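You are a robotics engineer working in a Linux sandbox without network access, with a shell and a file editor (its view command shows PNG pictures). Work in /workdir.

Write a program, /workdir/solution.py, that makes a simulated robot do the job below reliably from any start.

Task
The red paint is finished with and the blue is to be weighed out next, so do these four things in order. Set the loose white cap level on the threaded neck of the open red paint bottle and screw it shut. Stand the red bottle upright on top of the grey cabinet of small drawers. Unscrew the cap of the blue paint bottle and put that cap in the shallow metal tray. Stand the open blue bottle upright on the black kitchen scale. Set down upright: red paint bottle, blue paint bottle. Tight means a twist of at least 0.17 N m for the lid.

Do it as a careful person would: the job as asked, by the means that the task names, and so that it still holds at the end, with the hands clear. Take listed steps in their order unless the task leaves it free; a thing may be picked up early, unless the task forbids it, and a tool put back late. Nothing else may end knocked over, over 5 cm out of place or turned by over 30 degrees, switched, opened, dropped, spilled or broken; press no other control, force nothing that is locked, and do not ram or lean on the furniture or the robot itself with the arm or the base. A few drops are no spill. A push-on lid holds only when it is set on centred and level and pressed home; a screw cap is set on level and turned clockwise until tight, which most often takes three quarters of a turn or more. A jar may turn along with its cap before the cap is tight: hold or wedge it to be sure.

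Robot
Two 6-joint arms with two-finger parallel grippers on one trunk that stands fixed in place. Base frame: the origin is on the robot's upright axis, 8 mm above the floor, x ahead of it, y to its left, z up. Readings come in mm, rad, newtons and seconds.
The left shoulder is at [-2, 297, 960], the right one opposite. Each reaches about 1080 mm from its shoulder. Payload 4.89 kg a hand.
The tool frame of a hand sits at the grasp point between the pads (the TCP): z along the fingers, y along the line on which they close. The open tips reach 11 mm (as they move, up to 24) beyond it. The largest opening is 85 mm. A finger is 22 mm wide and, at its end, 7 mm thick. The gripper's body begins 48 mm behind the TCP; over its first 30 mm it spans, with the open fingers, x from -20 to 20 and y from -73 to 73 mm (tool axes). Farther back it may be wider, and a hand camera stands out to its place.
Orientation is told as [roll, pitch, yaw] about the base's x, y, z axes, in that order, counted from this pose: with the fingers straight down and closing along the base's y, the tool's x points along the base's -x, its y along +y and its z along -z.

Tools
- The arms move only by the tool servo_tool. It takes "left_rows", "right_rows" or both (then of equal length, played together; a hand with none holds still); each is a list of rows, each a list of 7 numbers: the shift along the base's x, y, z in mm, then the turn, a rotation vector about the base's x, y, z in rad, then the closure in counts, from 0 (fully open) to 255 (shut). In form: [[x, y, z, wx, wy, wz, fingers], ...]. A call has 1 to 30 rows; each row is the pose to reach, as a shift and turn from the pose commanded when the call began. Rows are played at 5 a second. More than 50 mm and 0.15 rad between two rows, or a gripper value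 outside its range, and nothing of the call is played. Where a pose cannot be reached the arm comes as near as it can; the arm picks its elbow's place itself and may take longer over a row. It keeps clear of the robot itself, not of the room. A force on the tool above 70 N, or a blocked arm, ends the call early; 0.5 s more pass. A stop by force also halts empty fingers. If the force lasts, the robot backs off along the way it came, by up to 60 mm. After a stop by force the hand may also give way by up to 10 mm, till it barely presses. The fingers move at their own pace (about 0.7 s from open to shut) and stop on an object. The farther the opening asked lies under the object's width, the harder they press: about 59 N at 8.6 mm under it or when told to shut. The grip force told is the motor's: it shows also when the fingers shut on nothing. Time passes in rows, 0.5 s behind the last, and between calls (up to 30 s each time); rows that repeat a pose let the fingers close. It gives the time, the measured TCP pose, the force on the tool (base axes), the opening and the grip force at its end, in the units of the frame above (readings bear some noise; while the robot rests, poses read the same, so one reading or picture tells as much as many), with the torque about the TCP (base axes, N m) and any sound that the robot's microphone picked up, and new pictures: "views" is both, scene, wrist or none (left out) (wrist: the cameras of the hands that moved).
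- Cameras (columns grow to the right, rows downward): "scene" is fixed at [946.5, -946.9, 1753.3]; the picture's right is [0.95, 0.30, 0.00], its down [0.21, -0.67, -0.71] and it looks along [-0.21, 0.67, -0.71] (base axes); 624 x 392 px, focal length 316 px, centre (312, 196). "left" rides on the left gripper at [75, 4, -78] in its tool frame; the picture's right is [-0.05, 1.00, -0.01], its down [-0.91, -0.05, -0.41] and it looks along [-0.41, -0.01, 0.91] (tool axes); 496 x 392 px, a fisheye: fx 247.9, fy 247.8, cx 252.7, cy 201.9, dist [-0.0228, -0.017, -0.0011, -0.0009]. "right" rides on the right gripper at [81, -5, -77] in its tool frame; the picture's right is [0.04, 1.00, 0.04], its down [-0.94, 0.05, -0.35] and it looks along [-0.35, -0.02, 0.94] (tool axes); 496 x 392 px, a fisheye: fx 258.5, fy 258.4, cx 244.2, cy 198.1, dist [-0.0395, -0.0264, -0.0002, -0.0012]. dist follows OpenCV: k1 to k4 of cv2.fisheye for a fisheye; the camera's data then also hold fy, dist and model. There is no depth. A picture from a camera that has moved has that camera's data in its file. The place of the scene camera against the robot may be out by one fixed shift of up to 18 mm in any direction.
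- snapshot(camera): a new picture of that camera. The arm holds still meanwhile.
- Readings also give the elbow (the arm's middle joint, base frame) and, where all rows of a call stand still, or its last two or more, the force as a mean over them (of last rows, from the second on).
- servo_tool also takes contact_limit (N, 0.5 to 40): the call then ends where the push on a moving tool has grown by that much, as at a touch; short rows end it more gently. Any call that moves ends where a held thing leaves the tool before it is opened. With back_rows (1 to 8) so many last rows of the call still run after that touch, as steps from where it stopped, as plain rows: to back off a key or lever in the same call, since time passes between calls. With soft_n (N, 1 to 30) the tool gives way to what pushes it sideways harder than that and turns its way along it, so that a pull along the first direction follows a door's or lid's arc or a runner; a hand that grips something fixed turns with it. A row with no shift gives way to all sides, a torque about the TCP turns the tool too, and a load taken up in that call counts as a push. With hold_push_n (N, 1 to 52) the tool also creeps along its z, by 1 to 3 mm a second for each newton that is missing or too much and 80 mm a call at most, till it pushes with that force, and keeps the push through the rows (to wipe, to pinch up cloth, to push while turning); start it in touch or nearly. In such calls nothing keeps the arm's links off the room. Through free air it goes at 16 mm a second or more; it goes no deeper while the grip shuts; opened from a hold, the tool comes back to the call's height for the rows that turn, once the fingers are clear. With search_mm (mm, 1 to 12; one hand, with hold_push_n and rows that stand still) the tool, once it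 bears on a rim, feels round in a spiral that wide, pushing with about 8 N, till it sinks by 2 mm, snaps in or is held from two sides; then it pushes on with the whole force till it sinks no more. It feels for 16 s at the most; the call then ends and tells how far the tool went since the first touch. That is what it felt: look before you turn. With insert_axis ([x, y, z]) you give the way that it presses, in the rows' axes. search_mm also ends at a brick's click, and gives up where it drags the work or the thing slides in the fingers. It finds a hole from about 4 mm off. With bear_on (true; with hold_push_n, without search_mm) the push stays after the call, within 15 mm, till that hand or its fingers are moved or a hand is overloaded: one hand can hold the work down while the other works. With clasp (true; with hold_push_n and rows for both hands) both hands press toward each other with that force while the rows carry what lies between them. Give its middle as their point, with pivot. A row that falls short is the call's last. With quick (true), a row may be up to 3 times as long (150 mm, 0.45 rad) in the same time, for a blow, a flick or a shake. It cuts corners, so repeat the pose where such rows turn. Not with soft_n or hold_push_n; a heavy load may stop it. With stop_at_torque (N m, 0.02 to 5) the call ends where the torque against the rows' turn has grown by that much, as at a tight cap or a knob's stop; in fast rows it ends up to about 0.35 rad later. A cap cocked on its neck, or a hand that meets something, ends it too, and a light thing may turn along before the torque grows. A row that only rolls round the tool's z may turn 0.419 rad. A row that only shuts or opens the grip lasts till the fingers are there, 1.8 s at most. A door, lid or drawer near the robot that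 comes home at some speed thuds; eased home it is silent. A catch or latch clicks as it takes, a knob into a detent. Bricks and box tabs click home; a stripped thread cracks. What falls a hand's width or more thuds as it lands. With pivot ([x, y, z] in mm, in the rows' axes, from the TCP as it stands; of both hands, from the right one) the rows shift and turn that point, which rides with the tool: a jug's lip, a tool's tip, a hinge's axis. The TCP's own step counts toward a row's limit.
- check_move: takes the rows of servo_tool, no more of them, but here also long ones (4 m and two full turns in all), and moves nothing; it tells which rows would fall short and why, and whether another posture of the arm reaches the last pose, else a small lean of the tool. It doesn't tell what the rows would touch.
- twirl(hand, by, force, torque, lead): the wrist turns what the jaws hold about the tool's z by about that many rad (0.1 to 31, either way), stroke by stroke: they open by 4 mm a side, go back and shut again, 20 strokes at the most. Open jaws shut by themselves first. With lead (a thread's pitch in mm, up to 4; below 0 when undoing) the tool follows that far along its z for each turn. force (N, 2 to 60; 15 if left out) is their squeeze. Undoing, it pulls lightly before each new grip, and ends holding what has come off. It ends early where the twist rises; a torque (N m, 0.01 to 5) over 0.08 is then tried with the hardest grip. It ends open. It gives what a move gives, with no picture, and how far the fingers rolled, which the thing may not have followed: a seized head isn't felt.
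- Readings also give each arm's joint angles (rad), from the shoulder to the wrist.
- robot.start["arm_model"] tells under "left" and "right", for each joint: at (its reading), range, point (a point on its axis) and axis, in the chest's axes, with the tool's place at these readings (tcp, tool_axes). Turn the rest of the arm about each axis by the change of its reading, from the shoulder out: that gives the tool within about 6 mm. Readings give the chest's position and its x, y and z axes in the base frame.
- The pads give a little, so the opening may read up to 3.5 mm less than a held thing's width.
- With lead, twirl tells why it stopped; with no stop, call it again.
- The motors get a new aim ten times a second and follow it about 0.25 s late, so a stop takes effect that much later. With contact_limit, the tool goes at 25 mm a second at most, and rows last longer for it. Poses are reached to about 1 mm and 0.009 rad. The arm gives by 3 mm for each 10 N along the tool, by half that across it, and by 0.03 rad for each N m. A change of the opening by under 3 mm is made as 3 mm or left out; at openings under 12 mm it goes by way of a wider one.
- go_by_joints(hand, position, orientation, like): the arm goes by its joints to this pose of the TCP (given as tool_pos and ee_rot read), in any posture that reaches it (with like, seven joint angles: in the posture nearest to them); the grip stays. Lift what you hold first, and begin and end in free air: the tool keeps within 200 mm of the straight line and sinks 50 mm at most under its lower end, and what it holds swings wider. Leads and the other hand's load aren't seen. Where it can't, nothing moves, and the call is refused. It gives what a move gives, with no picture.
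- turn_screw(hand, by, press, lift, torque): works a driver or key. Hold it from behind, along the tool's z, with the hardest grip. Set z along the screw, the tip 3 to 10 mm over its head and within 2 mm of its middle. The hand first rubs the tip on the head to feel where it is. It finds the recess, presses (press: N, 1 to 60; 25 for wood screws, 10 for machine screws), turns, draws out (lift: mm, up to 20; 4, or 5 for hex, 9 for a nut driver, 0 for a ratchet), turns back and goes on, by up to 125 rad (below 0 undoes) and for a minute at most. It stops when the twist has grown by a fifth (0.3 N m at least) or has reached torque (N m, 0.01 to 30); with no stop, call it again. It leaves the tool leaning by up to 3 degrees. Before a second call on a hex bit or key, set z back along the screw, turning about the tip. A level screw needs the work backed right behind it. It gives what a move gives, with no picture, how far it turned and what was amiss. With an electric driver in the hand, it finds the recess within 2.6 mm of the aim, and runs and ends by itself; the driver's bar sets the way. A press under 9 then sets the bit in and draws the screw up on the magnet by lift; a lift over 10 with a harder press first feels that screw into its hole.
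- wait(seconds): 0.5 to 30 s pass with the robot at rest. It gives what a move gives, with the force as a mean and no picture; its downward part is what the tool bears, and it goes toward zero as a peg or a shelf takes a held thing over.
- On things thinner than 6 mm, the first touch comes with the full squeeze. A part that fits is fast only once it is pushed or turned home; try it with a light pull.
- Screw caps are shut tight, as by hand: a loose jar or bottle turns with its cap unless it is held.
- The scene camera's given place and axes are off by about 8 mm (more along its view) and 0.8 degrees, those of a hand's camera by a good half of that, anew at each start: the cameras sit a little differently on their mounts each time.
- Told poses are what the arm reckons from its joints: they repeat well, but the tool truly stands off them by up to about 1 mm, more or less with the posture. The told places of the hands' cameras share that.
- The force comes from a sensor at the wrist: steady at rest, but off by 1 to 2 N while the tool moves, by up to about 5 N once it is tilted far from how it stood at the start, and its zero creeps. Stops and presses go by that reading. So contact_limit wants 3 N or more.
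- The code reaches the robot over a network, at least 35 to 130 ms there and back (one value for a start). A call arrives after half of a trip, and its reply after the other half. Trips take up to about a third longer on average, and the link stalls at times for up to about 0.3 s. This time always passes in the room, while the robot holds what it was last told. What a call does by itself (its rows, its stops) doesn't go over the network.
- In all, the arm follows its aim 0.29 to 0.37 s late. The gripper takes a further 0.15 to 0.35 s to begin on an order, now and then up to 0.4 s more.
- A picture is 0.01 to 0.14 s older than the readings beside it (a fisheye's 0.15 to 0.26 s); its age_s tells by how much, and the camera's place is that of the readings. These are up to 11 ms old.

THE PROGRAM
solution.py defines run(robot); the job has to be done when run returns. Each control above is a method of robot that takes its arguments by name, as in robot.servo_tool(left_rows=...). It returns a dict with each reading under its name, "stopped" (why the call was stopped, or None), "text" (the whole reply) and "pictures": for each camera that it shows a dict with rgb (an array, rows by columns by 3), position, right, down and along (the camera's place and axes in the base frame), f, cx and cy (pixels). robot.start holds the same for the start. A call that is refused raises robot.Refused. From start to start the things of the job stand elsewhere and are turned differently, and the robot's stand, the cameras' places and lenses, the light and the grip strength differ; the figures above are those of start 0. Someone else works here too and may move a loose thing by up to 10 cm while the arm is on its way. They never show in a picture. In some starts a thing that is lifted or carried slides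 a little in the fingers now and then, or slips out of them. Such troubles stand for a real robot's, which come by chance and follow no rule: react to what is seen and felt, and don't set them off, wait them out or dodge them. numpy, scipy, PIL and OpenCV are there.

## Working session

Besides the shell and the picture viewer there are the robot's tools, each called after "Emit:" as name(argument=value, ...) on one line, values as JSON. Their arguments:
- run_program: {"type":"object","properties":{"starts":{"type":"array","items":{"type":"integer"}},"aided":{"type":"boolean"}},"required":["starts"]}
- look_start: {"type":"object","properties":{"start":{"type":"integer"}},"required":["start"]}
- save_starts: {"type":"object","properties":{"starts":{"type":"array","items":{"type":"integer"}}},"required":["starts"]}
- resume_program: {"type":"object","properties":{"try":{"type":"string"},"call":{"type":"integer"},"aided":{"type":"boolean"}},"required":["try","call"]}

Start 0 reads:
time: 0.0
left_tool_pos: [371.4, 112.4, 1319.0]
left_ee_rot: [0.0, 0.0, 0.0]
left_ft_force: [0.0, 0.0, 0.0]
left_moment: [0.0, 0.0, 0.0]
left_grip_width: 85.3
left_finger_force: 0.0
left_joint angles: [0.468, -0.079, 0.0, 1.18, 1.101, 1.571, 0.468]
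left_elbow: [27.0, 429.1, 1384.0]
right_tool_pos: [362.2, -141.4, 1275.7]
right_ee_rot: [-0.002, -0.001, -0.002]
right_ft_force: [0.0, 0.0, 0.0]
right_moment: [0.0, 0.0, 0.0]
right_grip_width: 85.3
right_finger_force: 0.0
right_joint angles: [0.414, -0.185, 0.0, 1.391, 1.208, 1.573, 0.415]
right_elbow: [-14.0, -445.0, 1378.1]
chest position: [0.0, -0.0, 960.0]
chest axes: [[1.0, 0.0, 0.0], [0.0, 1.0, 0.0], [0.0, 0.0, 1.0]]
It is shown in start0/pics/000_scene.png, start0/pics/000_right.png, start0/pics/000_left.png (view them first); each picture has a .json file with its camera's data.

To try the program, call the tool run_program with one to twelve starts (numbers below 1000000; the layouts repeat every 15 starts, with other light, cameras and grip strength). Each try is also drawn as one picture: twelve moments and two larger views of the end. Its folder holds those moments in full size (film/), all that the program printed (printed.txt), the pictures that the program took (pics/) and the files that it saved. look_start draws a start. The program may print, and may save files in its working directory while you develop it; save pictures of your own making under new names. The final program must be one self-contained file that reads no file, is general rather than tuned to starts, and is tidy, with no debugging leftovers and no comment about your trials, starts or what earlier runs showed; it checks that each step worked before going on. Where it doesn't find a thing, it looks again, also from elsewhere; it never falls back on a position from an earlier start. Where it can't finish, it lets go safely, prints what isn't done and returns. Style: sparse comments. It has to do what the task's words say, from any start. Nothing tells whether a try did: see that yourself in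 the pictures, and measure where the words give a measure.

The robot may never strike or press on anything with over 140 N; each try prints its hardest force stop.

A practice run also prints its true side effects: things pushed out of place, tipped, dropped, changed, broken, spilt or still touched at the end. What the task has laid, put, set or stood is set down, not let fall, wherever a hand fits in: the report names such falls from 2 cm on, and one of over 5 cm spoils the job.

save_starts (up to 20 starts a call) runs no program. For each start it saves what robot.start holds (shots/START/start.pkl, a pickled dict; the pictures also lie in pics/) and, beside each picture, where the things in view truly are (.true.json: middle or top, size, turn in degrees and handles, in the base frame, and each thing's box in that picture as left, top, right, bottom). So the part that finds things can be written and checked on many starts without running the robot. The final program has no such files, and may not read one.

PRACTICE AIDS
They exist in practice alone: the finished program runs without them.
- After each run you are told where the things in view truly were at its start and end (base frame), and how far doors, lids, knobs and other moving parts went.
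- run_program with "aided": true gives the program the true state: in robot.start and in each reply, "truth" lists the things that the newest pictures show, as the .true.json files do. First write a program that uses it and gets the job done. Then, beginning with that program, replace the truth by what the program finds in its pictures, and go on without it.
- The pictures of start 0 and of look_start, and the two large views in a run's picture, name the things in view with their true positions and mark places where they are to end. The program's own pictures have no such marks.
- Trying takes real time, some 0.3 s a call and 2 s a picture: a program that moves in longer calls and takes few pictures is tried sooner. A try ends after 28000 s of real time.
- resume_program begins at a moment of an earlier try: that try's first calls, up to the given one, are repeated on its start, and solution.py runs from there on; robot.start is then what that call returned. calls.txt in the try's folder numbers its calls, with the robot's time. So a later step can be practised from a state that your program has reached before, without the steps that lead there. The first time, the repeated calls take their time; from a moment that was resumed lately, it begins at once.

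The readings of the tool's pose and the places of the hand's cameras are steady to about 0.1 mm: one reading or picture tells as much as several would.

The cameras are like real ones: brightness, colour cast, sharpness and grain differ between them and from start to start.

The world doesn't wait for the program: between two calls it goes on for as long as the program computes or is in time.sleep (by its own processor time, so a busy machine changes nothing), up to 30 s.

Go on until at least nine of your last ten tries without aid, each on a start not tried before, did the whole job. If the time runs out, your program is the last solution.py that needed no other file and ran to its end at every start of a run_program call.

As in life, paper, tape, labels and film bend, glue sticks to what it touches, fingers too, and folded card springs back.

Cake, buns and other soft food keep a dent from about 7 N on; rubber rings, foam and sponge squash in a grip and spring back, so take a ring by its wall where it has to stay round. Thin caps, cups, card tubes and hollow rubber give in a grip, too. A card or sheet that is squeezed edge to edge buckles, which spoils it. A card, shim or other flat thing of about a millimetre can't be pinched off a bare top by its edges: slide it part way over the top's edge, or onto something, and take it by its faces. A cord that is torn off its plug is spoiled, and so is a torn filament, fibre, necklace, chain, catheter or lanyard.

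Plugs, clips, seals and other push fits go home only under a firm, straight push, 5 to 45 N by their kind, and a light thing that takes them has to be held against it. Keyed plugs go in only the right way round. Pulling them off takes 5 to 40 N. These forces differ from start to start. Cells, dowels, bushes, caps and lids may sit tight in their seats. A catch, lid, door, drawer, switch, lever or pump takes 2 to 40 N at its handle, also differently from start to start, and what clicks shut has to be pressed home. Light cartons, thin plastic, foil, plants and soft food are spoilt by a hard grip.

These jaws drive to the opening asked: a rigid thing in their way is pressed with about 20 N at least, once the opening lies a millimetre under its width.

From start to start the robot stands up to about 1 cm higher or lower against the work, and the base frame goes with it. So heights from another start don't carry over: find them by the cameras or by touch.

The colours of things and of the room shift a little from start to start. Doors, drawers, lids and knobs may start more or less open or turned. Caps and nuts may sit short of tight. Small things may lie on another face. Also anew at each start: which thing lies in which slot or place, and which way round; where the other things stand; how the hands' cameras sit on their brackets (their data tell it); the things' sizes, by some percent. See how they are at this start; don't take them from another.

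```bash
cd /workdir; ls -laR . | head -50; nproc; free -g; python3 -c "import cv2, numpy, scipy; print(cv2.__version__, numpy.__version__, scipy.__version__)"; for f in start0/pics/*.json; do echo $f; cat $f; echo; done
```

```text
.:
total 16
drwxr-xr-x  4 agent agent 4096 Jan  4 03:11 .
drwxr-xr-x 22 root  root  4096 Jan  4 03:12 ..
drwxr-xr-x  2 agent agent 4096 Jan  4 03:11 pics
drwxr-xr-x  3 agent agent 4096 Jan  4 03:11 start0

./pics:
total 8
drwxr-xr-x 2 agent agent 4096 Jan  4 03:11 .
drwxr-xr-x 4 agent agent 4096 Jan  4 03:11 ..

./start0:
total 12
drwxr-xr-x 3 agent agent 4096 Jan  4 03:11 .
drwxr-xr-x 4 agent agent 4096 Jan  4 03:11 ..
drwxr-xr-x 2 agent agent 4096 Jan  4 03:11 pics

./start0/pics:
total 904
drwxr-xr-x 2 agent agent   4096 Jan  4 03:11 .
drwxr-xr-x 3 agent agent   4096 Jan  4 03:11 ..
-rw-r--r-- 1 agent agent    273 Jan  1  1970 000_left.json
-rw-r--r-- 1 agent agent 275950 Jan  1  1970 000_left.png
-rw-r--r-- 1 agent agent    274 Jan  1  1970 000_right.json
-rw-r--r-- 1 agent agent 298849 Jan  1  1970 000_right.png
-rw-r--r-- 1 agent agent    196 Jan  1  1970 000_scene.json
-rw-r--r-- 1 agent agent 323680 Jan  1  1970 000_scene.png
2
               total        used        free      shared  buff/cache   available
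Mem:               3           0           3           0           0           3
Swap:              0           0           0
4.12.0 2.3.5 1.16.1
start0/pics/000_left.json
{"position": [298.2, 116.3, 1397.2], "right": [0.0525, 0.9986, 0.01], "down": [0.9099, -0.0519, 0.4115], "along": [0.4115, -0.0124, -0.9114], "f": 247.9, "cx": 252.7, "cy": 201.9, "fy": 247.8, "dist": [-0.0228, -0.017, -0.0011, -0.0009], "model": "fisheye", "age_s": 0.222}
start0/pics/000_right.json
{"position": [281.0, -145.5, 1352.2], "right": [-0.037, 0.9984, -0.042], "down": [0.935, 0.0495, 0.351], "along": [0.3525, -0.0263, -0.9355], "f": 258.5, "cx": 244.2, "cy": 198.1, "fy": 258.4, "dist": [-0.0395, -0.0264, -0.0002, -0.0012], "model": "fisheye", "age_s": 0.229}
start0/pics/000_scene.json
{"position": [946.5, -946.9, 1753.3], "right": [0.9531, 0.3028, 0.0], "down": [0.2143, -0.6746, -0.7063], "along": [-0.2139, 0.6732, -0.7079], "f": 316.2, "cx": 312.0, "cy": 196.0, "age_s": 0.085}
```

View /workdir/start0/pics/000_scene.png

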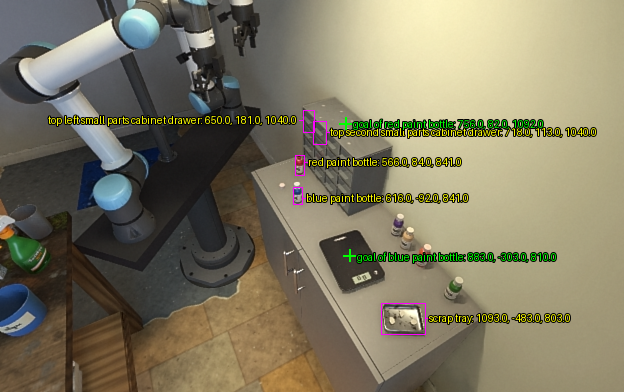

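View /workdir/start0/pics/000_right.png

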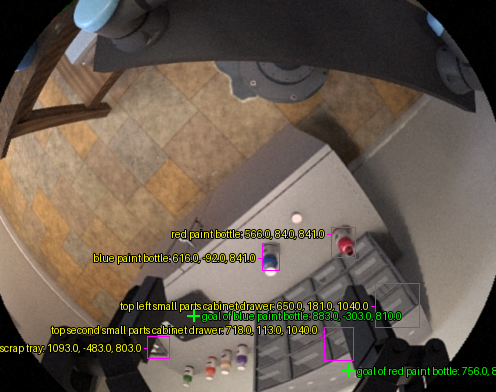

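View /workdir/start0/pics/000_left.png

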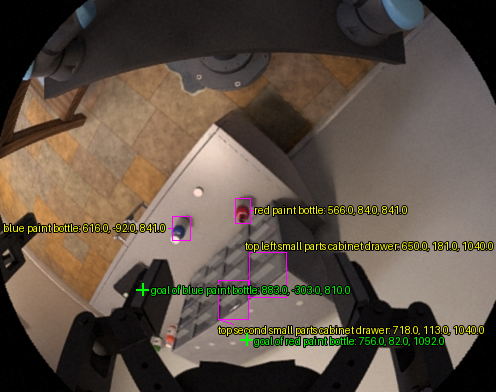

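Emit:
save_starts(starts=[0,1,2,3,4,5,6,7,8,9,10,11,12,13,14,15,16,17,18,19])

```text
shots/0: start.pkl, pics/000_scene.true.json, pics/000_right.true.json, pics/000_left.true.json
shots/1: start.pkl, pics/000_scene.true.json, pics/000_right.true.json, pics/000_left.true.json
shots/2: start.pkl, pics/000_scene.true.json, pics/000_right.true.json, pics/000_left.true.json
shots/3: start.pkl, pics/000_scene.true.json, pics/000_right.true.json, pics/000_left.true.json
shots/4: start.pkl, pics/000_scene.true.json, pics/000_right.true.json, pics/000_left.true.json
shots/5: start.pkl, pics/000_scene.true.json, pics/000_right.true.json, pics/000_left.true.json
shots/6: start.pkl, pics/000_scene.true.json, pics/000_right.true.json, pics/000_left.true.json
shots/7: start.pkl, pics/000_scene.true.json, pics/000_right.true.json, pics/000_left.true.json
shots/8: start.pkl, pics/000_scene.true.json, pics/000_right.true.json, pics/000_left.true.json
shots/9: start.pkl, pics/000_scene.true.json, pics/000_right.true.json, pics/000_left.true.json
shots/10: start.pkl, pics/000_scene.true.json, pics/000_right.true.json, pics/000_left.true.json
shots/11: start.pkl, pics/000_scene.true.json, pics/000_right.true.json, pics/000_left.true.json
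shots/12: start.pkl, pics/000_scene.true.json, pics/000_right.true.json, pics/000_left.true.json
shots/13: start.pkl, pics/000_scene.true.json, pics/000_right.true.json, pics/000_left.true.json
shots/14: start.pkl, pics/000_scene.true.json, pics/000_right.true.json, pics/000_left.true.json
shots/15: start.pkl, pics/000_scene.true.json, pics/000_right.true.json, pics/000_left.true.json
shots/16: start.pkl, pics/000_scene.true.json, pics/000_right.true.json, pics/000_left.true.json
shots/17: start.pkl, pics/000_scene.true.json, pics/000_right.true.json, pics/000_left.true.json
shots/18: start.pkl, pics/000_scene.true.json, pics/000_right.true.json, pics/000_left.true.json
shots/19: start.pkl, pics/000_scene.true.json, pics/000_right.true.json, pics/000_left.true.json
```

```bash
cd /workdir; ls shots/0 shots/0/pics; cat shots/0/pics/000_scene.true.json; echo; cat shots/0/pics/000_right.true.json; echo; python3 -c "
import pickle
d=pickle.load(open('shots/0/start.pkl','rb'))
for k,v in d.items():
    if k=='pictures':
        for c,p in v.items(): print(c,{a:(b if a!='rgb' else b.shape) for a,b in p.items()})
    else: print(k,repr(v))
"
```

```text
shots/0:
pics
start.pkl

shots/0/pics:
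000_left.json
000_left.png
000_left.true.json
000_right.json
000_right.png
000_right.true.json
000_scene.json
000_scene.png
000_scene.true.json
{"time_s": 0.0, "things": [{"name": "red paint bottle", "centre": [566.0, 84.0, 841.0], "size": [36.0, 36.0, 98.0], "yaw": -4.0, "tilt": 0, "foot_top_z": [792.0, 890.0], "box": [295, 155, 304, 175]}, {"name": "small parts cabinet top", "top": [756.0, 82.0, 1092.0], "size": [388.0, 148.0], "yaw": -45.0}, {"name": "blue paint bottle", "centre": [616.0, -92.0, 841.0], "size": [36.0, 36.0, 98.0], "yaw": -23.0, "tilt": 0, "foot_top_z": [792.0, 890.0], "box": [293, 187, 302, 204]}, {"name": "scrap tray", "centre": [1093.0, -483.0, 803.0], "size": [120.0, 85.0, 22.0], "yaw": -165.0, "tilt": 0, "foot_top_z": [792.0, 814.0], "box": [381, 303, 425, 334]}, {"name": "kitchen scale pan", "top": [883.0, -303.0, 810.0], "size": [146.0, 140.0], "yaw": 38.0}, {"name": "top left small parts cabinet drawer", "centre": [650.0, 181.0, 1040.0], "handles": [[591.0, 122.0, 1056.0]], "moves": "slides", "axis": [-0.71, -0.71, 0.0], "now": 0.0, "shut_open": [0.0, 125.0], "box": [303, 110, 314, 132]}, {"name": "top second small parts cabinet drawer", "centre": [718.0, 113.0, 1040.0], "handles": [[660.0, 54.0, 1056.0]], "moves": "slides", "axis": [-0.71, -0.71, 0.0], "now": 0.0, "shut_open": [0.0, 125.0], "box": [313, 121, 326, 144]}]}
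{"time_s": 0.0, "things": [{"name": "red paint bottle", "centre": [566.0, 84.0, 841.0], "size": [36.0, 36.0, 98.0], "yaw": -4.0, "tilt": 0, "foot_top_z": [792.0, 890.0], "box": [331, 227, 355, 257]}, {"name": "small parts cabinet top", "top": [756.0, 82.0, 1092.0], "size": [388.0, 148.0], "yaw": -45.0}, {"name": "blue paint bottle", "centre": [616.0, -92.0, 841.0], "size": [36.0, 36.0, 98.0], "yaw": -23.0, "tilt": 0, "foot_top_z": [792.0, 890.0], "box": [262, 243, 279, 270]}, {"name": "scrap tray", "centre": [1093.0, -483.0, 803.0], "size": [120.0, 85.0, 22.0], "yaw": -165.0, "tilt": 0, "foot_top_z": [792.0, 814.0], "box": [147, 336, 169, 358]}, {"name": "kitchen scale pan", "top": [883.0, -303.0, 810.0], "size": [146.0, 140.0], "yaw": 38.0}, {"name": "top left small parts cabinet drawer", "centre": [650.0, 181.0, 1040.0], "handles": [[591.0, 122.0, 1056.0]], "moves": "slides", "axis": [-0.71, -0.71, 0.0], "now": 0.0, "shut_open": [0.0, 125.0], "box": [375, 283, 419, 327]}, {"name": "top second small parts cabinet drawer", "centre": [718.0, 113.0, 1040.0], "handles": [[660.0, 54.0, 1056.0]], "moves": "slides", "axis": [-0.71, -0.71, 0.0], "now": 0.0, "shut_open": [0.0, 125.0], "box": [324, 327, 353, 360]}]}
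stopped None
text 'time: 0.0\nleft_tool_pos: [371.4, 112.4, 1319.0]\nleft_ee_rot: [0.0, 0.0, 0.0]\nleft_ft_force: [0.0, 0.0, 0.0]\nleft_moment: [0.0, 0.0, 0.0]\nleft_grip_width: 85.3\nleft_finger_force: 0.0\nleft_joint angles: [0.468, -0.079, 0.0, 1.18, 1.101, 1.571, 0.468]\nleft_elbow: [27.0, 429.1, 1384.0]\nright_tool_pos: [362.2, -141.4, 1275.7]\nright_ee_rot: [-0.002, -0.001, -0.002]\nright_ft_force: [0.0, 0.0, 0.0]\nright_moment: [0.0, 0.0, 0.0]\nright_grip_width: 85.3\nright_finger_force: 0.0\nright_joint angles: [0.414, -0.185, 0.0, 1.391, 1.208, 1.573, 0.415]\nright_elbow: [-14.0, -445.0, 1378.1]\nchest position: [0.0, -0.0, 960.0]\nchest axes: [[1.0, 0.0, 0.0], [0.0, 1.0, 0.0], [0.0, 0.0, 1.0]]'
time 0.0
left_tool_pos [371.4, 112.4, 1319.0]
left_ee_rot [0.0, 0.0, 0.0]
left_ft_force [0.0, 0.0, 0.0]
left_moment [0.0, 0.0, 0.0]
left_grip_width 85.3
left_finger_force 0.0
left_joint angles [0.468, -0.079, 0.0, 1.18, 1.101, 1.571, 0.468]
left_elbow [27.0, 429.1, 1384.0]
right_tool_pos [362.2, -141.4, 1275.7]
right_ee_rot [-0.002, -0.001, -0.002]
right_ft_force [0.0, 0.0, 0.0]
right_moment [0.0, 0.0, 0.0]
right_grip_width 85.3
right_finger_force 0.0
right_joint angles [0.414, -0.185, 0.0, 1.391, 1.208, 1.573, 0.415]
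right_elbow [-14.0, -445.0, 1378.1]
chest position [0.0, -0.0, 960.0]
chest axes [[1.0, 0.0, 0.0], [0.0, 1.0, 0.0], [0.0, 0.0, 1.0]]
scene {'position': array([ 946.5, -946.9, 1753.3]), 'right': array([0.9531, 0.3028, 0.    ]), 'down': array([ 0.2143, -0.6746, -0.7063]), 'along': array([-0.2139,  0.6732, -0.7079]), 'f': 316.2, 'cx': 312.0, 'cy': 196.0, 'age_s': 0.085, 'rgb': (392, 624, 3)}
right {'position': array([ 281. , -145.5, 1352.2]), 'right': array([-0.037 ,  0.9984, -0.042 ]), 'down': array([0.935 , 0.0495, 0.351 ]), 'along': array([ 0.3525, -0.0263, -0.9355]), 'f': 258.5, 'cx': 244.2, 'cy': 198.1, 'fy': 258.4, 'dist': array([-0.0395, -0.0264, -0.0002, -0.0012]), 'model': 'fisheye', 'age_s': 0.229, 'rgb': (392, 496, 3)}
left {'position': array([ 298.2,  116.3, 1397.2]), 'right': array([0.0525, 0.9986, 0.01  ]), 'down': array([ 0.9099, -0.0519,  0.4115]), 'along': array([ 0.4115, -0.0124, -0.9114]), 'f': 247.9, 'cx': 252.7, 'cy': 201.9, 'fy': 247.8, 'dist': array([-0.0228, -0.017 , -0.0011, -0.0009]), 'model': 'fisheye', 'age_s': 0.222, 'rgb': (392, 496, 3)}
arm_model {'left': {'at': [0.46792, -0.07784, 0.0, 1.17932, 1.10148, 1.57062, 0.4681], 'range': [[-2.96706, 2.96706], [-1.65806, 1.95477], [0.0, 0.0], [0.03491, 2.86234], [-1.15192, 4.76475], [-2.96706, 2.96706], [-3.05433, 3.05433]], 'point': [[60.0, 420.0, 0.0], [-2.2, 296.8, 0.0], [-2.2, 296.8, 0.0], [27.3, 428.7, 423.7], [339.3, 271.0, 601.0], [282.1, 157.6, 601.0], [371.3, 112.5, 501.0]], 'axis': [[0.0, 0.0, -1.0], [0.4511, 0.8925, 0.0], [0.0, 0.0, 0.0], [0.4511, 0.8925, 0.0], [-0.4511, -0.8925, 0.0], [0.8925, -0.4511, 0.0001], [0.0, 0.0002, 1.0]], 'slides': [False, False, False, False, False, False, False], 'tcp': [371.3, 112.5, 359.0], 'tool_axes': [[-1.0, -0.0001, 0.0], [-0.0001, 1.0, -0.0002], [0.0, -0.0002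, -1.0]]}, 'right': {'at': [0.41417, -0.18413, 0.0, 1.3905, 1.20829, 1.57307, 0.41556], 'range': [[-2.96706, 2.96706], [-1.65806, 1.95477], [0.0, 0.0], [0.03491, 2.86234], [-1.15192, 4.76475], [-2.96706, 2.96706], [-3.05433, 3.05433]], 'point': [[60.0, -420.0, 0.0], [4.5, -293.7, 0.0], [4.5, -293.7, 0.0], [-14.1, -444.9, 417.8], [321.2, -297.5, 557.5], [270.1, -181.2, 557.5], [361.9, -141.1, 457.7]], 'axis': [[0.0, 0.0, 1.0], [-0.4025, 0.9154, 0.0], [0.0, 0.0, 0.0], [-0.4025, 0.9154, 0.0], [0.4025, -0.9154, 0.0], [-0.9154, -0.4025, -0.0019], [0.0026, -0.0013, -1.0]], 'slides': [False, False, False, False, False, False, False], 'tcp': [362.3, -141.3, 315.6], 'tool_axes': [[-1.0, 0.0013, -0.0026], [0.0013, 1.0, -0.0013], [0.0026, -0.0013, -1.0]]}}
```

```bash
cd /workdir; mkdir -p tmp; python3 -c "
from PIL import Image
import numpy as np
for g in range(2):
    W=Image.new('RGB',(624*3,392*3))
    for i in range(9):
        s=g*9+i
        W.paste(Image.open(f'shots/{s}/pics/000_scene.png'),((i%3)*624,(i//3)*392))
    W.save(f'tmp/scenes{g}.png')
"
```

```text
(no output)
```

View /workdir/tmp/scenes0.png

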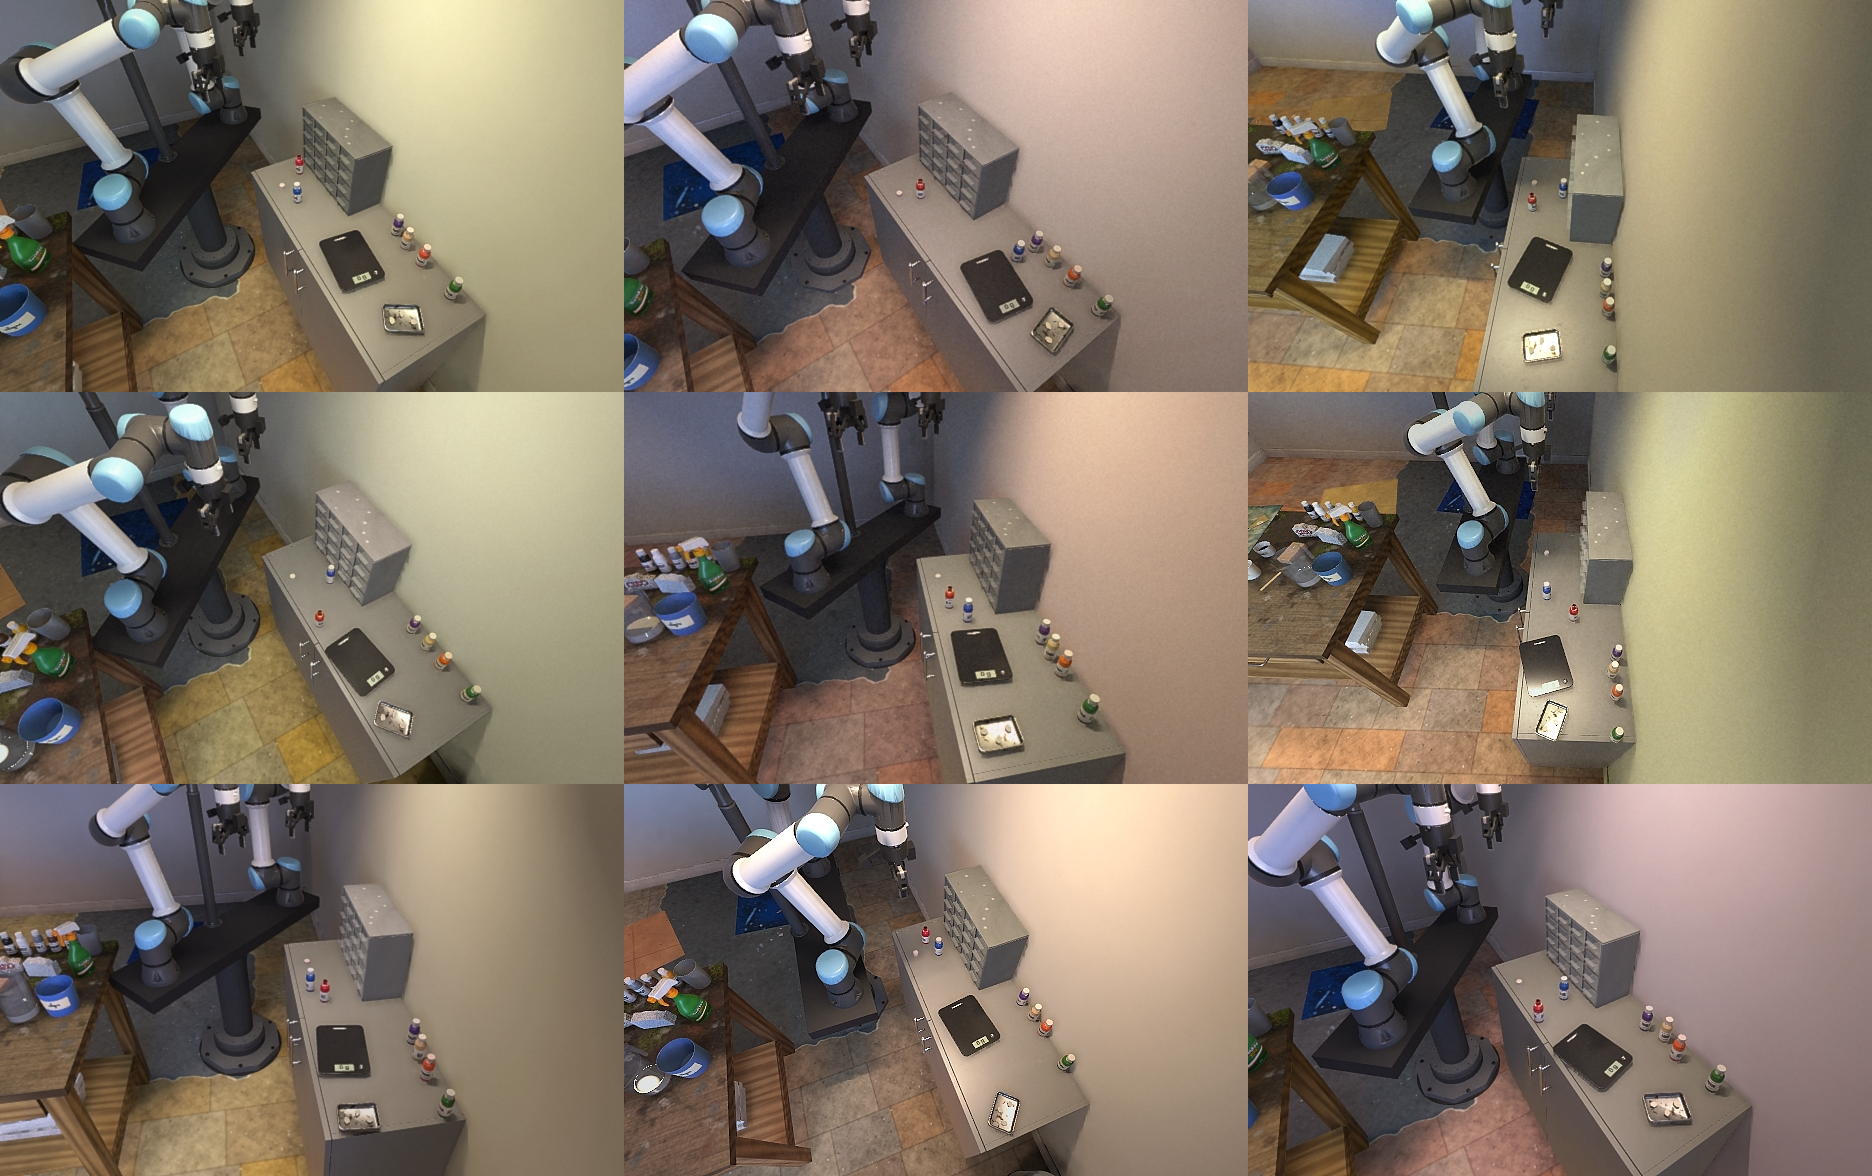

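View /workdir/tmp/scenes1.png

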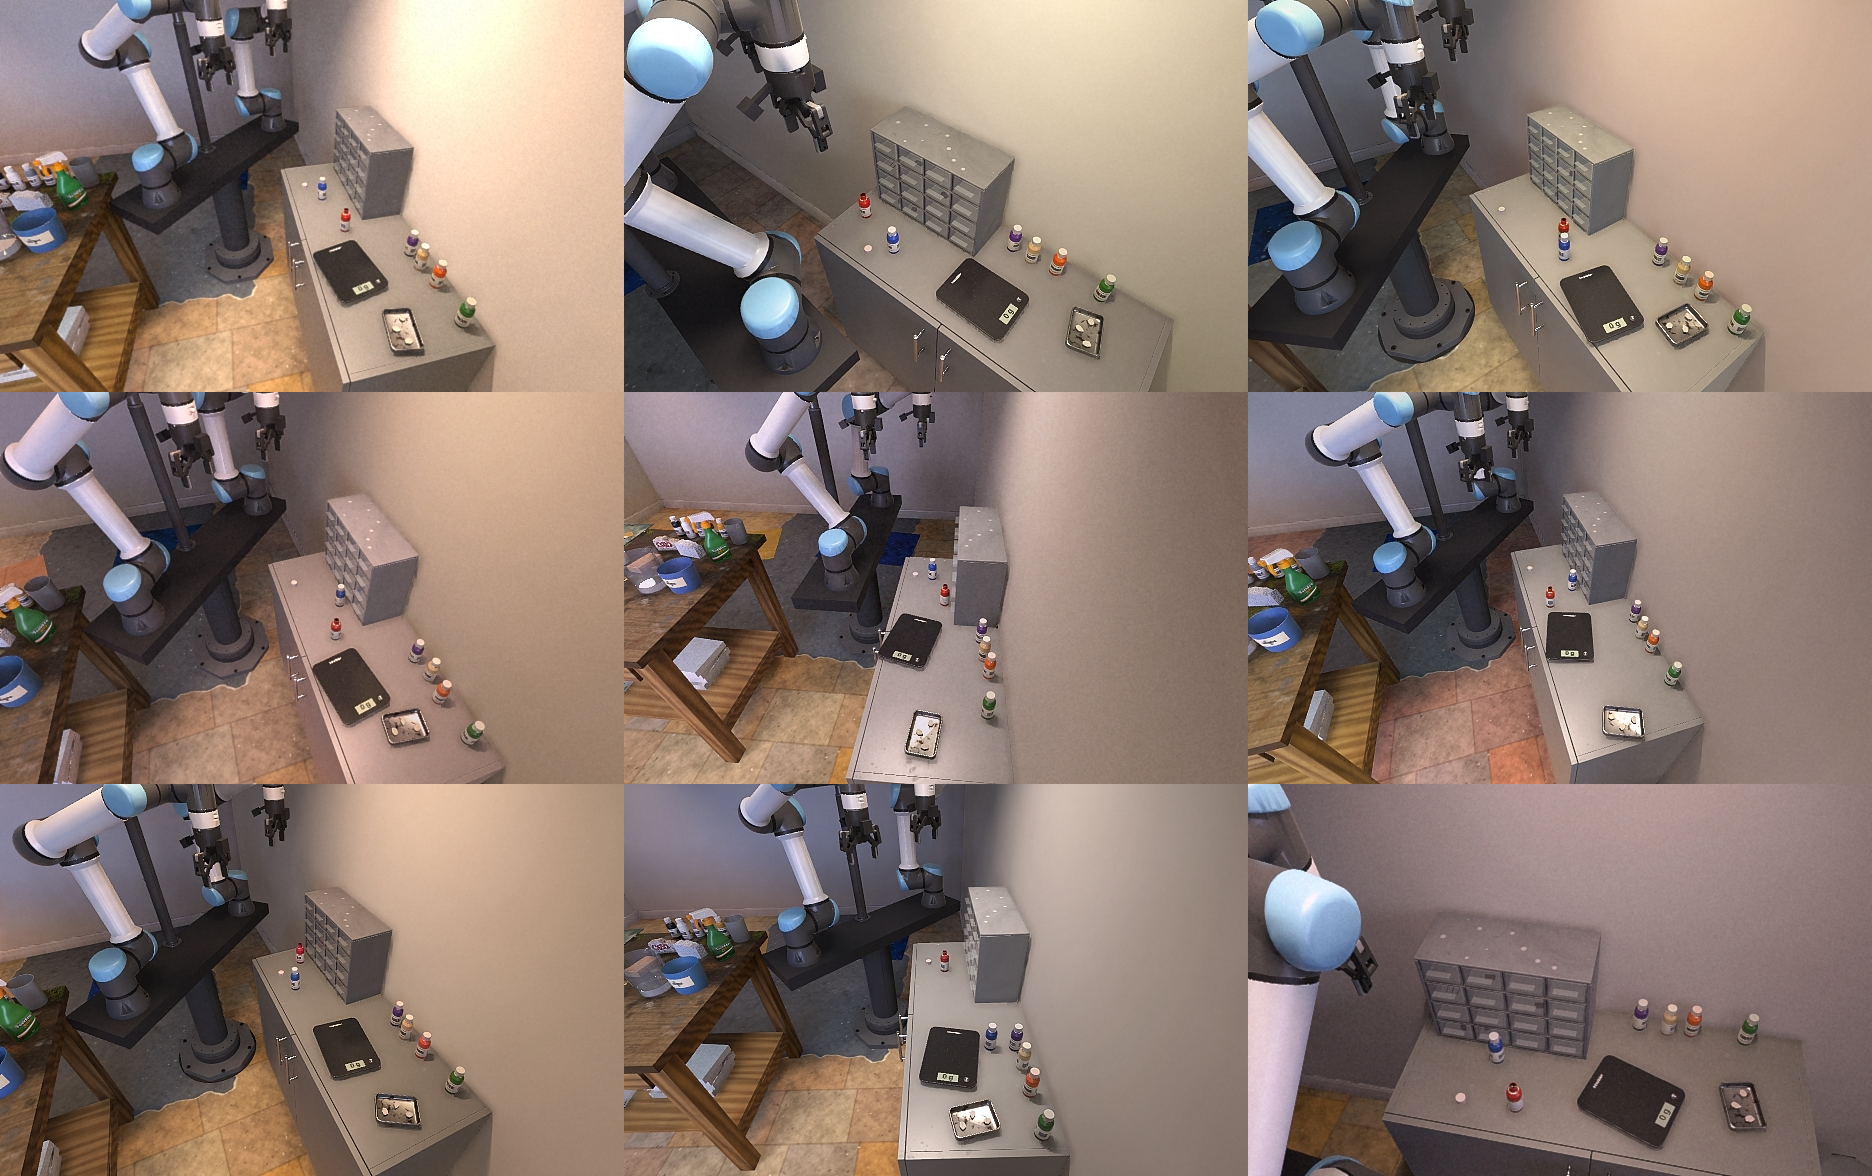

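```bash
cd /workdir; python3 -c "
import json,pickle
for s in range(20):
    d=pickle.load(open(f'shots/{s}/start.pkl','rb'))
    T={}
    for c in ['scene','left','right']:
        for t in json.load(open(f'shots/{s}/pics/000_{c}.true.json'))['things']: T[t['name']]=t
    print('---',s, 'L',d['left_tool_pos'],d['left_ee_rot'],'R',d['right_tool_pos'],d['right_ee_rot'],'cam',d['pictures']['scene']['position'],d['pictures']['scene']['f'],d['pictures']['scene']['rgb'].shape,d['pictures']['left']['rgb'].shape, d['pictures']['left']['f'], d['pictures']['right']['f'])
    for n,t in T.items():
        if 'drawer' in n: continue
        print('   ',n,t.get('centre',t.get('top')),t.get('size'),t.get('yaw'),t.get('foot_top_z'))
"
```

```text
--- 0 L [371.4, 112.4, 1319.0] [0.0, 0.0, 0.0] R [362.2, -141.4, 1275.7] [-0.002, -0.001, -0.002] cam [ 946.5 -946.9 1753.3] 316.2 (392, 624, 3) (392, 496, 3) 247.9 258.5
    red paint bottle [566.0, 84.0, 841.0] [36.0, 36.0, 98.0] -4.0 [792.0, 890.0]
    small parts cabinet top [756.0, 82.0, 1092.0] [388.0, 148.0] -45.0 None
    blue paint bottle [616.0, -92.0, 841.0] [36.0, 36.0, 98.0] -23.0 [792.0, 890.0]
    scrap tray [1093.0, -483.0, 803.0] [120.0, 85.0, 22.0] -165.0 [792.0, 814.0]
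    kitchen scale pan [883.0, -303.0, 810.0] [146.0, 140.0] 38.0 None
--- 1 L [369.0, 118.7, 1283.7] [0.0, 0.002, -0.002] R [339.5, -187.8, 1309.6] [0.0, 0.0, 0.0] cam [ 841.  -890.  1848.8] 331.7 (392, 624, 3) (392, 496, 3) 241.9 243.3
    red paint bottle [597.0, -38.0, 850.0] [36.0, 36.0, 98.0] -108.0 [801.0, 899.0]
    small parts cabinet top [738.0, 84.0, 1101.0] [388.0, 148.0] -44.0 None
    blue paint bottle [998.0, -240.0, 850.0] [36.0, 36.0, 98.0] -113.0 [801.0, 899.0]
    scrap tray [1122.0, -471.0, 812.0] [120.0, 85.0, 22.0] -122.0 [801.0, 823.0]
    kitchen scale pan [927.0, -346.0, 819.0] [146.0, 140.0] 36.0 None
    model brick [676.0, 75.0, 1036.0] [24.0, 12.0, 8.0] 144.0 [1032.0, 1040.0]
--- 2 L [388.3, -2.3, 1324.5] [0.0, 0.0, 0.0] R [349.0, -438.4, 1321.5] [0.0, 0.0, 0.0] cam [  627.9 -1221.9  1861.1] 315.3 (392, 624, 3) (392, 496, 3) 250.4 231.8
    red paint bottle [403.0, -474.0, 855.0] [36.0, 36.0, 98.0] 40.0 [806.0, 904.0]
    small parts cabinet top [637.0, -396.0, 1106.0] [388.0, 148.0] -85.0 None
    blue paint bottle [517.0, -383.0, 855.0] [36.0, 36.0, 98.0] -140.0 [806.0, 904.0]
    scrap tray [548.0, -990.0, 817.0] [120.0, 85.0, 22.0] -162.0 [806.0, 828.0]
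    kitchen scale pan [498.0, -718.0, 824.0] [146.0, 140.0] -14.0 None
    model brick [592.0, -478.0, 967.0] [24.0, 12.0, 8.0] 106.0 [963.0, 971.0]
--- 3 L [378.4, 83.9, 1276.5] [-0.002, 0.002, 0.0] R [409.6, -239.1, 1276.0] [0.0, 0.002, 0.0] cam [ 818.4 -798.2 1912.2] 309.6 (392, 624, 3) (392, 496, 3) 262.9 236.1
    red paint bottle [706.0, -243.0, 843.0] [36.0, 36.0, 98.0] 35.0 [794.0, 892.0]
    small parts cabinet top [777.0, 77.0, 1094.0] [388.0, 148.0] -46.0 None
    blue paint bottle [701.0, -29.0, 843.0] [36.0, 36.0, 98.0] 100.0 [794.0, 892.0]
    scrap tray [1028.0, -526.0, 805.0] [120.0, 85.0, 22.0] 174.0 [794.0, 816.0]
    kitchen scale pan [871.0, -344.0, 812.0] [146.0, 140.0] 51.0 None
    model brick [727.0, 58.0, 1028.0] [24.0, 12.0, 8.0] 137.0 [1024.0, 1032.0]
--- 4 L [383.4, 61.9, 1343.0] [0.0, 0.0, 0.0] R [333.8, -335.7, 1377.7] [0.0, -0.002, -0.002] cam [ 1063.9 -1096.   1622.8] 308.3 (392, 624, 3) (392, 496, 3) 233.6 240.6
    red paint bottle [651.0, -259.0, 846.0] [36.0, 36.0, 98.0] 7.0 [797.0, 895.0]
    small parts cabinet top [761.0, -9.0, 1097.0] [388.0, 148.0] -50.0 None
    blue paint bottle [745.0, -294.0, 846.0] [36.0, 36.0, 98.0] -69.0 [797.0, 895.0]
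    scrap tray [1002.0, -655.0, 808.0] [120.0, 85.0, 22.0] 39.0 [797.0, 819.0]
    kitchen scale pan [844.0, -416.0, 815.0] [146.0, 140.0] 36.0 None
--- 5 L [388.3, -19.0, 1340.0] [-0.002, -0.002, 0.002] R [363.9, -425.9, 1288.0] [0.0, 0.002, 0.002] cam [  507.7 -1345.8  1911.6] 299.4 (392, 624, 3) (392, 496, 3) 243.4 236.6
    red paint bottle [527.0, -699.0, 855.0] [36.0, 36.0, 98.0] 46.0 [806.0, 904.0]
    small parts cabinet top [641.0, -420.0, 1106.0] [388.0, 148.0] -88.0 None
    blue paint bottle [406.0, -598.0, 855.0] [36.0, 36.0, 98.0] 92.0 [806.0, 904.0]
    scrap tray [469.0, -1117.0, 817.0] [120.0, 85.0, 22.0] 73.0 [806.0, 828.0]
    kitchen scale pan [421.0, -901.0, 824.0] [146.0, 140.0] 19.0 None
    model brick [594.0, -480.0, 967.0] [24.0, 12.0, 8.0] 79.0 [963.0, 971.0]
    lid [406.0, -598.0, 899.0] [24.0, 24.0, 16.0] 92.0 [891.0, 907.0]
--- 6 L [370.6, 114.3, 1315.1] [0.0, 0.0, 0.0] R [331.6, -202.2, 1336.9] [0.0, -0.002, 0.0] cam [ 1347.5 -1137.5  1861.1] 417.1 (392, 624, 3) (392, 496, 3) 240.0 238.5
    red paint bottle [679.0, -131.0, 842.0] [36.0, 36.0, 98.0] -111.0 [793.0, 891.0]
    small parts cabinet top [712.0, 145.0, 1093.0] [388.0, 148.0] -44.0 None
    blue paint bottle [597.0, -113.0, 842.0] [36.0, 36.0, 98.0] -140.0 [793.0, 891.0]
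    scrap tray [1061.0, -503.0, 804.0] [120.0, 85.0, 22.0] -140.0 [793.0, 815.0]
    kitchen scale pan [867.0, -297.0, 811.0] [146.0, 140.0] 38.0 None
--- 7 L [380.8, -72.7, 1286.2] [0.0, 0.002, -0.002] R [345.6, -440.8, 1321.1] [0.0, 0.0, -0.002] cam [  217.9 -1156.3  1959.3] 309.6 (392, 624, 3) (392, 496, 3) 239.4 251.0
    red paint bottle [468.0, -276.0, 853.0] [36.0, 36.0, 98.0] -176.0 [804.0, 902.0]
    small parts cabinet top [668.0, -400.0, 1104.0] [388.0, 148.0] -88.0 None
    blue paint bottle [501.0, -359.0, 853.0] [36.0, 36.0, 98.0] 138.0 [804.0, 902.0]
    scrap tray [482.0, -1073.0, 815.0] [120.0, 85.0, 22.0] -131.0 [804.0, 826.0]
    kitchen scale pan [489.0, -717.0, 822.0] [146.0, 140.0] 9.0 None
    model brick [617.0, -363.0, 1038.0] [24.0, 12.0, 8.0] 100.0 [1034.0, 1042.0]
--- 8 L [388.3, 14.8, 1327.2] [0.0, 0.0, 0.0] R [360.6, -307.8, 1317.2] [0.0, 0.0, 0.0] cam [  781.  -1071.1  1677.2] 325.2 (392, 624, 3) (392, 496, 3) 248.6 239.7
    red paint bottle [580.0, -272.0, 842.0] [36.0, 36.0, 98.0] -49.0 [793.0, 891.0]
    small parts cabinet top [718.0, 25.0, 1093.0] [388.0, 148.0] -51.0 None
    blue paint bottle [652.0, -138.0, 842.0] [36.0, 36.0, 98.0] -11.0 [793.0, 891.0]
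    scrap tray [1006.0, -557.0, 804.0] [120.0, 85.0, 22.0] 12.0 [793.0, 815.0]
    kitchen scale pan [770.0, -393.0, 811.0] [146.0, 140.0] 54.0 None
    model brick [692.0, 43.0, 1028.0] [24.0, 12.0, 8.0] 155.0 [1024.0, 1032.0]
--- 9 L [384.2, 57.6, 1328.4] [0.0, 0.0, 0.002] R [376.6, -287.2, 1289.8] [0.0, -0.002, 0.0] cam [ 1148.4 -1062.6  1620. ] 315.4 (392, 624, 3) (392, 496, 3) 255.1 248.6
    red paint bottle [832.0, -234.0, 855.0] [36.0, 36.0, 98.0] -127.0 [806.0, 904.0]
    small parts cabinet top [796.0, 48.0, 1106.0] [388.0, 148.0] -48.0 None
    blue paint bottle [668.0, -102.0, 855.0] [36.0, 36.0, 98.0] -57.0 [806.0, 904.0]
    scrap tray [1133.0, -535.0, 817.0] [120.0, 85.0, 22.0] -58.0 [806.0, 828.0]
    kitchen scale pan [911.0, -401.0, 824.0] [146.0, 140.0] 53.0 None
--- 10 L [386.7, -33.7, 1278.8] [0.0, 0.0, 0.0] R [264.0, -393.4, 1342.0] [0.002, -0.002, 0.004] cam [ -32.  -975.3 1828.2] 393.6 (392, 624, 3) (392, 496, 3) 247.8 238.1
    red paint bottle [482.0, -224.0, 845.0] [36.0, 36.0, 98.0] -78.0 [796.0, 894.0]
    small parts cabinet top [656.0, -392.0, 1096.0] [388.0, 148.0] -86.0 None
    blue paint bottle [445.0, -395.0, 845.0] [36.0, 36.0, 98.0] -94.0 [796.0, 894.0]
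    scrap tray [599.0, -964.0, 807.0] [120.0, 85.0, 22.0] -161.0 [796.0, 818.0]
    kitchen scale pan [495.0, -683.0, 814.0] [146.0, 140.0] 3.0 None
--- 11 L [380.8, 75.1, 1343.9] [0.0, 0.002, 0.0] R [398.3, -257.7, 1281.5] [0.0, 0.0, -0.002] cam [ 800.7 -968.  1671.4] 350.8 (392, 624, 3) (392, 496, 3) 261.1 249.7
    red paint bottle [724.0, -126.0, 848.0] [36.0, 36.0, 98.0] -21.0 [799.0, 897.0]
    small parts cabinet top [737.0, 109.0, 1099.0] [388.0, 148.0] -49.0 None
    blue paint bottle [734.0, -201.0, 848.0] [36.0, 36.0, 98.0] -150.0 [799.0, 897.0]
    scrap tray [1074.0, -409.0, 810.0] [120.0, 85.0, 22.0] 34.0 [799.0, 821.0]
    kitchen scale pan [844.0, -346.0, 817.0] [146.0, 140.0] 29.0 None
    model brick [691.0, 97.0, 1033.0] [24.0, 12.0, 8.0] 144.0 [1029.0, 1037.0]
--- 12 L [377.9, 87.8, 1287.8] [0.0, 0.0, 0.0] R [320.5, -219.1, 1331.0] [0.0, 0.0, -0.002] cam [ 943.6 -865.7 1773.3] 322.3 (392, 624, 3) (392, 496, 3) 229.4 253.6
    red paint bottle [750.0, -211.0, 854.0] [36.0, 36.0, 98.0] -36.0 [805.0, 903.0]
    small parts cabinet top [750.0, 74.0, 1105.0] [388.0, 148.0] -48.0 None
    blue paint bottle [710.0, -59.0, 854.0] [36.0, 36.0, 98.0] 178.0 [805.0, 903.0]
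    scrap tray [1047.0, -431.0, 816.0] [120.0, 85.0, 22.0] -146.0 [805.0, 827.0]
    kitchen scale pan [845.0, -357.0, 823.0] [146.0, 140.0] 51.0 None
    model brick [687.0, 69.0, 1039.0] [24.0, 12.0, 8.0] 140.0 [1035.0, 1043.0]
--- 13 L [387.7, -26.2, 1289.4] [0.0, 0.002, 0.002] R [227.3, -314.0, 1319.1] [0.0, -0.004, 0.002] cam [  564.7 -1489.6  1670.5] 313.4 (392, 624, 3) (392, 496, 3) 255.4 265.2
    red paint bottle [530.0, -540.0, 856.0] [36.0, 36.0, 98.0] 115.0 [807.0, 905.0]
    small parts cabinet top [649.0, -458.0, 1107.0] [388.0, 148.0] -90.0 None
    blue paint bottle [464.0, -374.0, 856.0] [36.0, 36.0, 98.0] -51.0 [807.0, 905.0]
    scrap tray [508.0, -1086.0, 818.0] [120.0, 85.0, 22.0] -96.0 [807.0, 829.0]
    kitchen scale pan [429.0, -733.0, 825.0] [146.0, 140.0] -14.0 None
--- 14 L [383.9, 56.9, 1284.0] [0.0, 0.0, 0.0] R [402.3, -250.8, 1284.4] [0.0, 0.0, -0.002] cam [ 1003.8 -1017.6  1723.1] 303.9 (392, 624, 3) (392, 496, 3) 257.2 262.4
    red paint bottle [638.0, -231.0, 850.0] [36.0, 36.0, 98.0] -94.0 [801.0, 899.0]
    small parts cabinet top [720.0, 39.0, 1101.0] [388.0, 148.0] -51.0 None
    blue paint bottle [684.0, -102.0, 850.0] [36.0, 36.0, 98.0] 46.0 [801.0, 899.0]
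    scrap tray [1036.0, -586.0, 812.0] [120.0, 85.0, 22.0] 18.0 [801.0, 823.0]
    kitchen scale pan [766.0, -335.0, 819.0] [146.0, 140.0] 22.0 None
    model brick [679.0, 67.0, 1036.0] [24.0, 12.0, 8.0] 162.0 [1032.0, 1040.0]
--- 15 L [429.3, 201.3, 1275.3] [0.0, 0.0, 0.0] R [425.0, -212.8, 1275.3] [0.0, -0.002, 0.0] cam [1041.4 -989.1 1662. ] 313.4 (392, 624, 3) (392, 496, 3) 237.7 241.2
    red paint bottle [566.0, 84.0, 841.0] [36.0, 36.0, 98.0] -4.0 [792.0, 890.0]
    small parts cabinet top [756.0, 82.0, 1092.0] [388.0, 148.0] -45.0 None
    blue paint bottle [616.0, -92.0, 841.0] [36.0, 36.0, 98.0] -23.0 [792.0, 890.0]
    scrap tray [1093.0, -483.0, 803.0] [120.0, 85.0, 22.0] -165.0 [792.0, 814.0]
    kitchen scale pan [883.0, -303.0, 810.0] [146.0, 140.0] 38.0 None
    model brick [708.0, 68.0, 1027.0] [24.0, 12.0, 8.0] 159.0 [1023.0, 1031.0]
    lid [616.0, -92.0, 886.0] [24.0, 24.0, 16.0] -23.0 [878.0, 894.0]
--- 16 L [379.7, 79.1, 1284.3] [-0.002, -0.002, -0.002] R [408.7, -240.7, 1283.9] [0.0, 0.0, 0.0] cam [1354.4 -828.9 1629. ] 309.5 (392, 624, 3) (392, 496, 3) 227.4 239.5
    red paint bottle [597.0, -38.0, 850.0] [36.0, 36.0, 98.0] -108.0 [801.0, 899.0]
    small parts cabinet top [738.0, 84.0, 1101.0] [388.0, 148.0] -44.0 None
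    blue paint bottle [998.0, -240.0, 850.0] [36.0, 36.0, 98.0] -113.0 [801.0, 899.0]
    scrap tray [1122.0, -471.0, 812.0] [120.0, 85.0, 22.0] -122.0 [801.0, 823.0]
    kitchen scale pan [927.0, -346.0, 819.0] [146.0, 140.0] 36.0 None
    model brick [715.0, 101.0, 1036.0] [24.0, 12.0, 8.0] 177.0 [1032.0, 1040.0]
--- 17 L [382.1, -62.8, 1319.5] [0.002, 0.002, -0.002] R [241.6, -304.3, 1382.7] [-0.002, 0.0, -0.002] cam [-103.3 -744.6 1906. ] 501.6 (392, 624, 3) (392, 496, 3) 247.0 262.4
    red paint bottle [403.0, -474.0, 855.0] [36.0, 36.0, 98.0] 40.0 [806.0, 904.0]
    small parts cabinet top [637.0, -396.0, 1106.0] [388.0, 148.0] -85.0 None
    blue paint bottle [517.0, -383.0, 855.0] [36.0, 36.0, 98.0] -140.0 [806.0, 904.0]
    scrap tray [548.0, -990.0, 817.0] [120.0, 85.0, 22.0] -162.0 [806.0, 828.0]
    kitchen scale pan [498.0, -718.0, 824.0] [146.0, 140.0] -14.0 None
--- 18 L [371.9, 111.5, 1276.3] [0.0, 0.0, -0.002] R [411.0, -236.6, 1276.9] [0.0, -0.002, 0.0] cam [ 785.2 -960.6 1768.9] 318.6 (392, 624, 3) (392, 496, 3) 228.2 253.2
    red paint bottle [706.0, -243.0, 843.0] [36.0, 36.0, 98.0] 35.0 [794.0, 892.0]
    small parts cabinet top [777.0, 77.0, 1094.0] [388.0, 148.0] -46.0 None
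    blue paint bottle [701.0, -29.0, 843.0] [36.0, 36.0, 98.0] 100.0 [794.0, 892.0]
    scrap tray [1028.0, -526.0, 805.0] [120.0, 85.0, 22.0] 174.0 [794.0, 816.0]
    kitchen scale pan [871.0, -344.0, 812.0] [146.0, 140.0] 51.0 None
--- 19 L [383.7, 60.3, 1305.4] [0.0, 0.0, 0.0] R [351.2, -318.4, 1322.4] [0.0, 0.002, 0.0] cam [1102.1 -921.7 1802.3] 301.2 (392, 624, 3) (392, 496, 3) 238.6 251.3
    red paint bottle [651.0, -259.0, 846.0] [36.0, 36.0, 98.0] 7.0 [797.0, 895.0]
    small parts cabinet top [761.0, -9.0, 1097.0] [388.0, 148.0] -50.0 None
    blue paint bottle [745.0, -294.0, 846.0] [36.0, 36.0, 98.0] -69.0 [797.0, 895.0]
    scrap tray [1002.0, -655.0, 808.0] [120.0, 85.0, 22.0] 39.0 [797.0, 819.0]
    kitchen scale pan [844.0, -416.0, 815.0] [146.0, 140.0] 36.0 None
```

```bash
cd /workdir; python3 -c "
from PIL import Image
im=Image.open('shots/17/pics/000_scene.png').crop((120,100,560,392)).resize((440*4,292*4),Image.BICUBIC); im.save('tmp/z.png')
"
```

```text
(no output)
```

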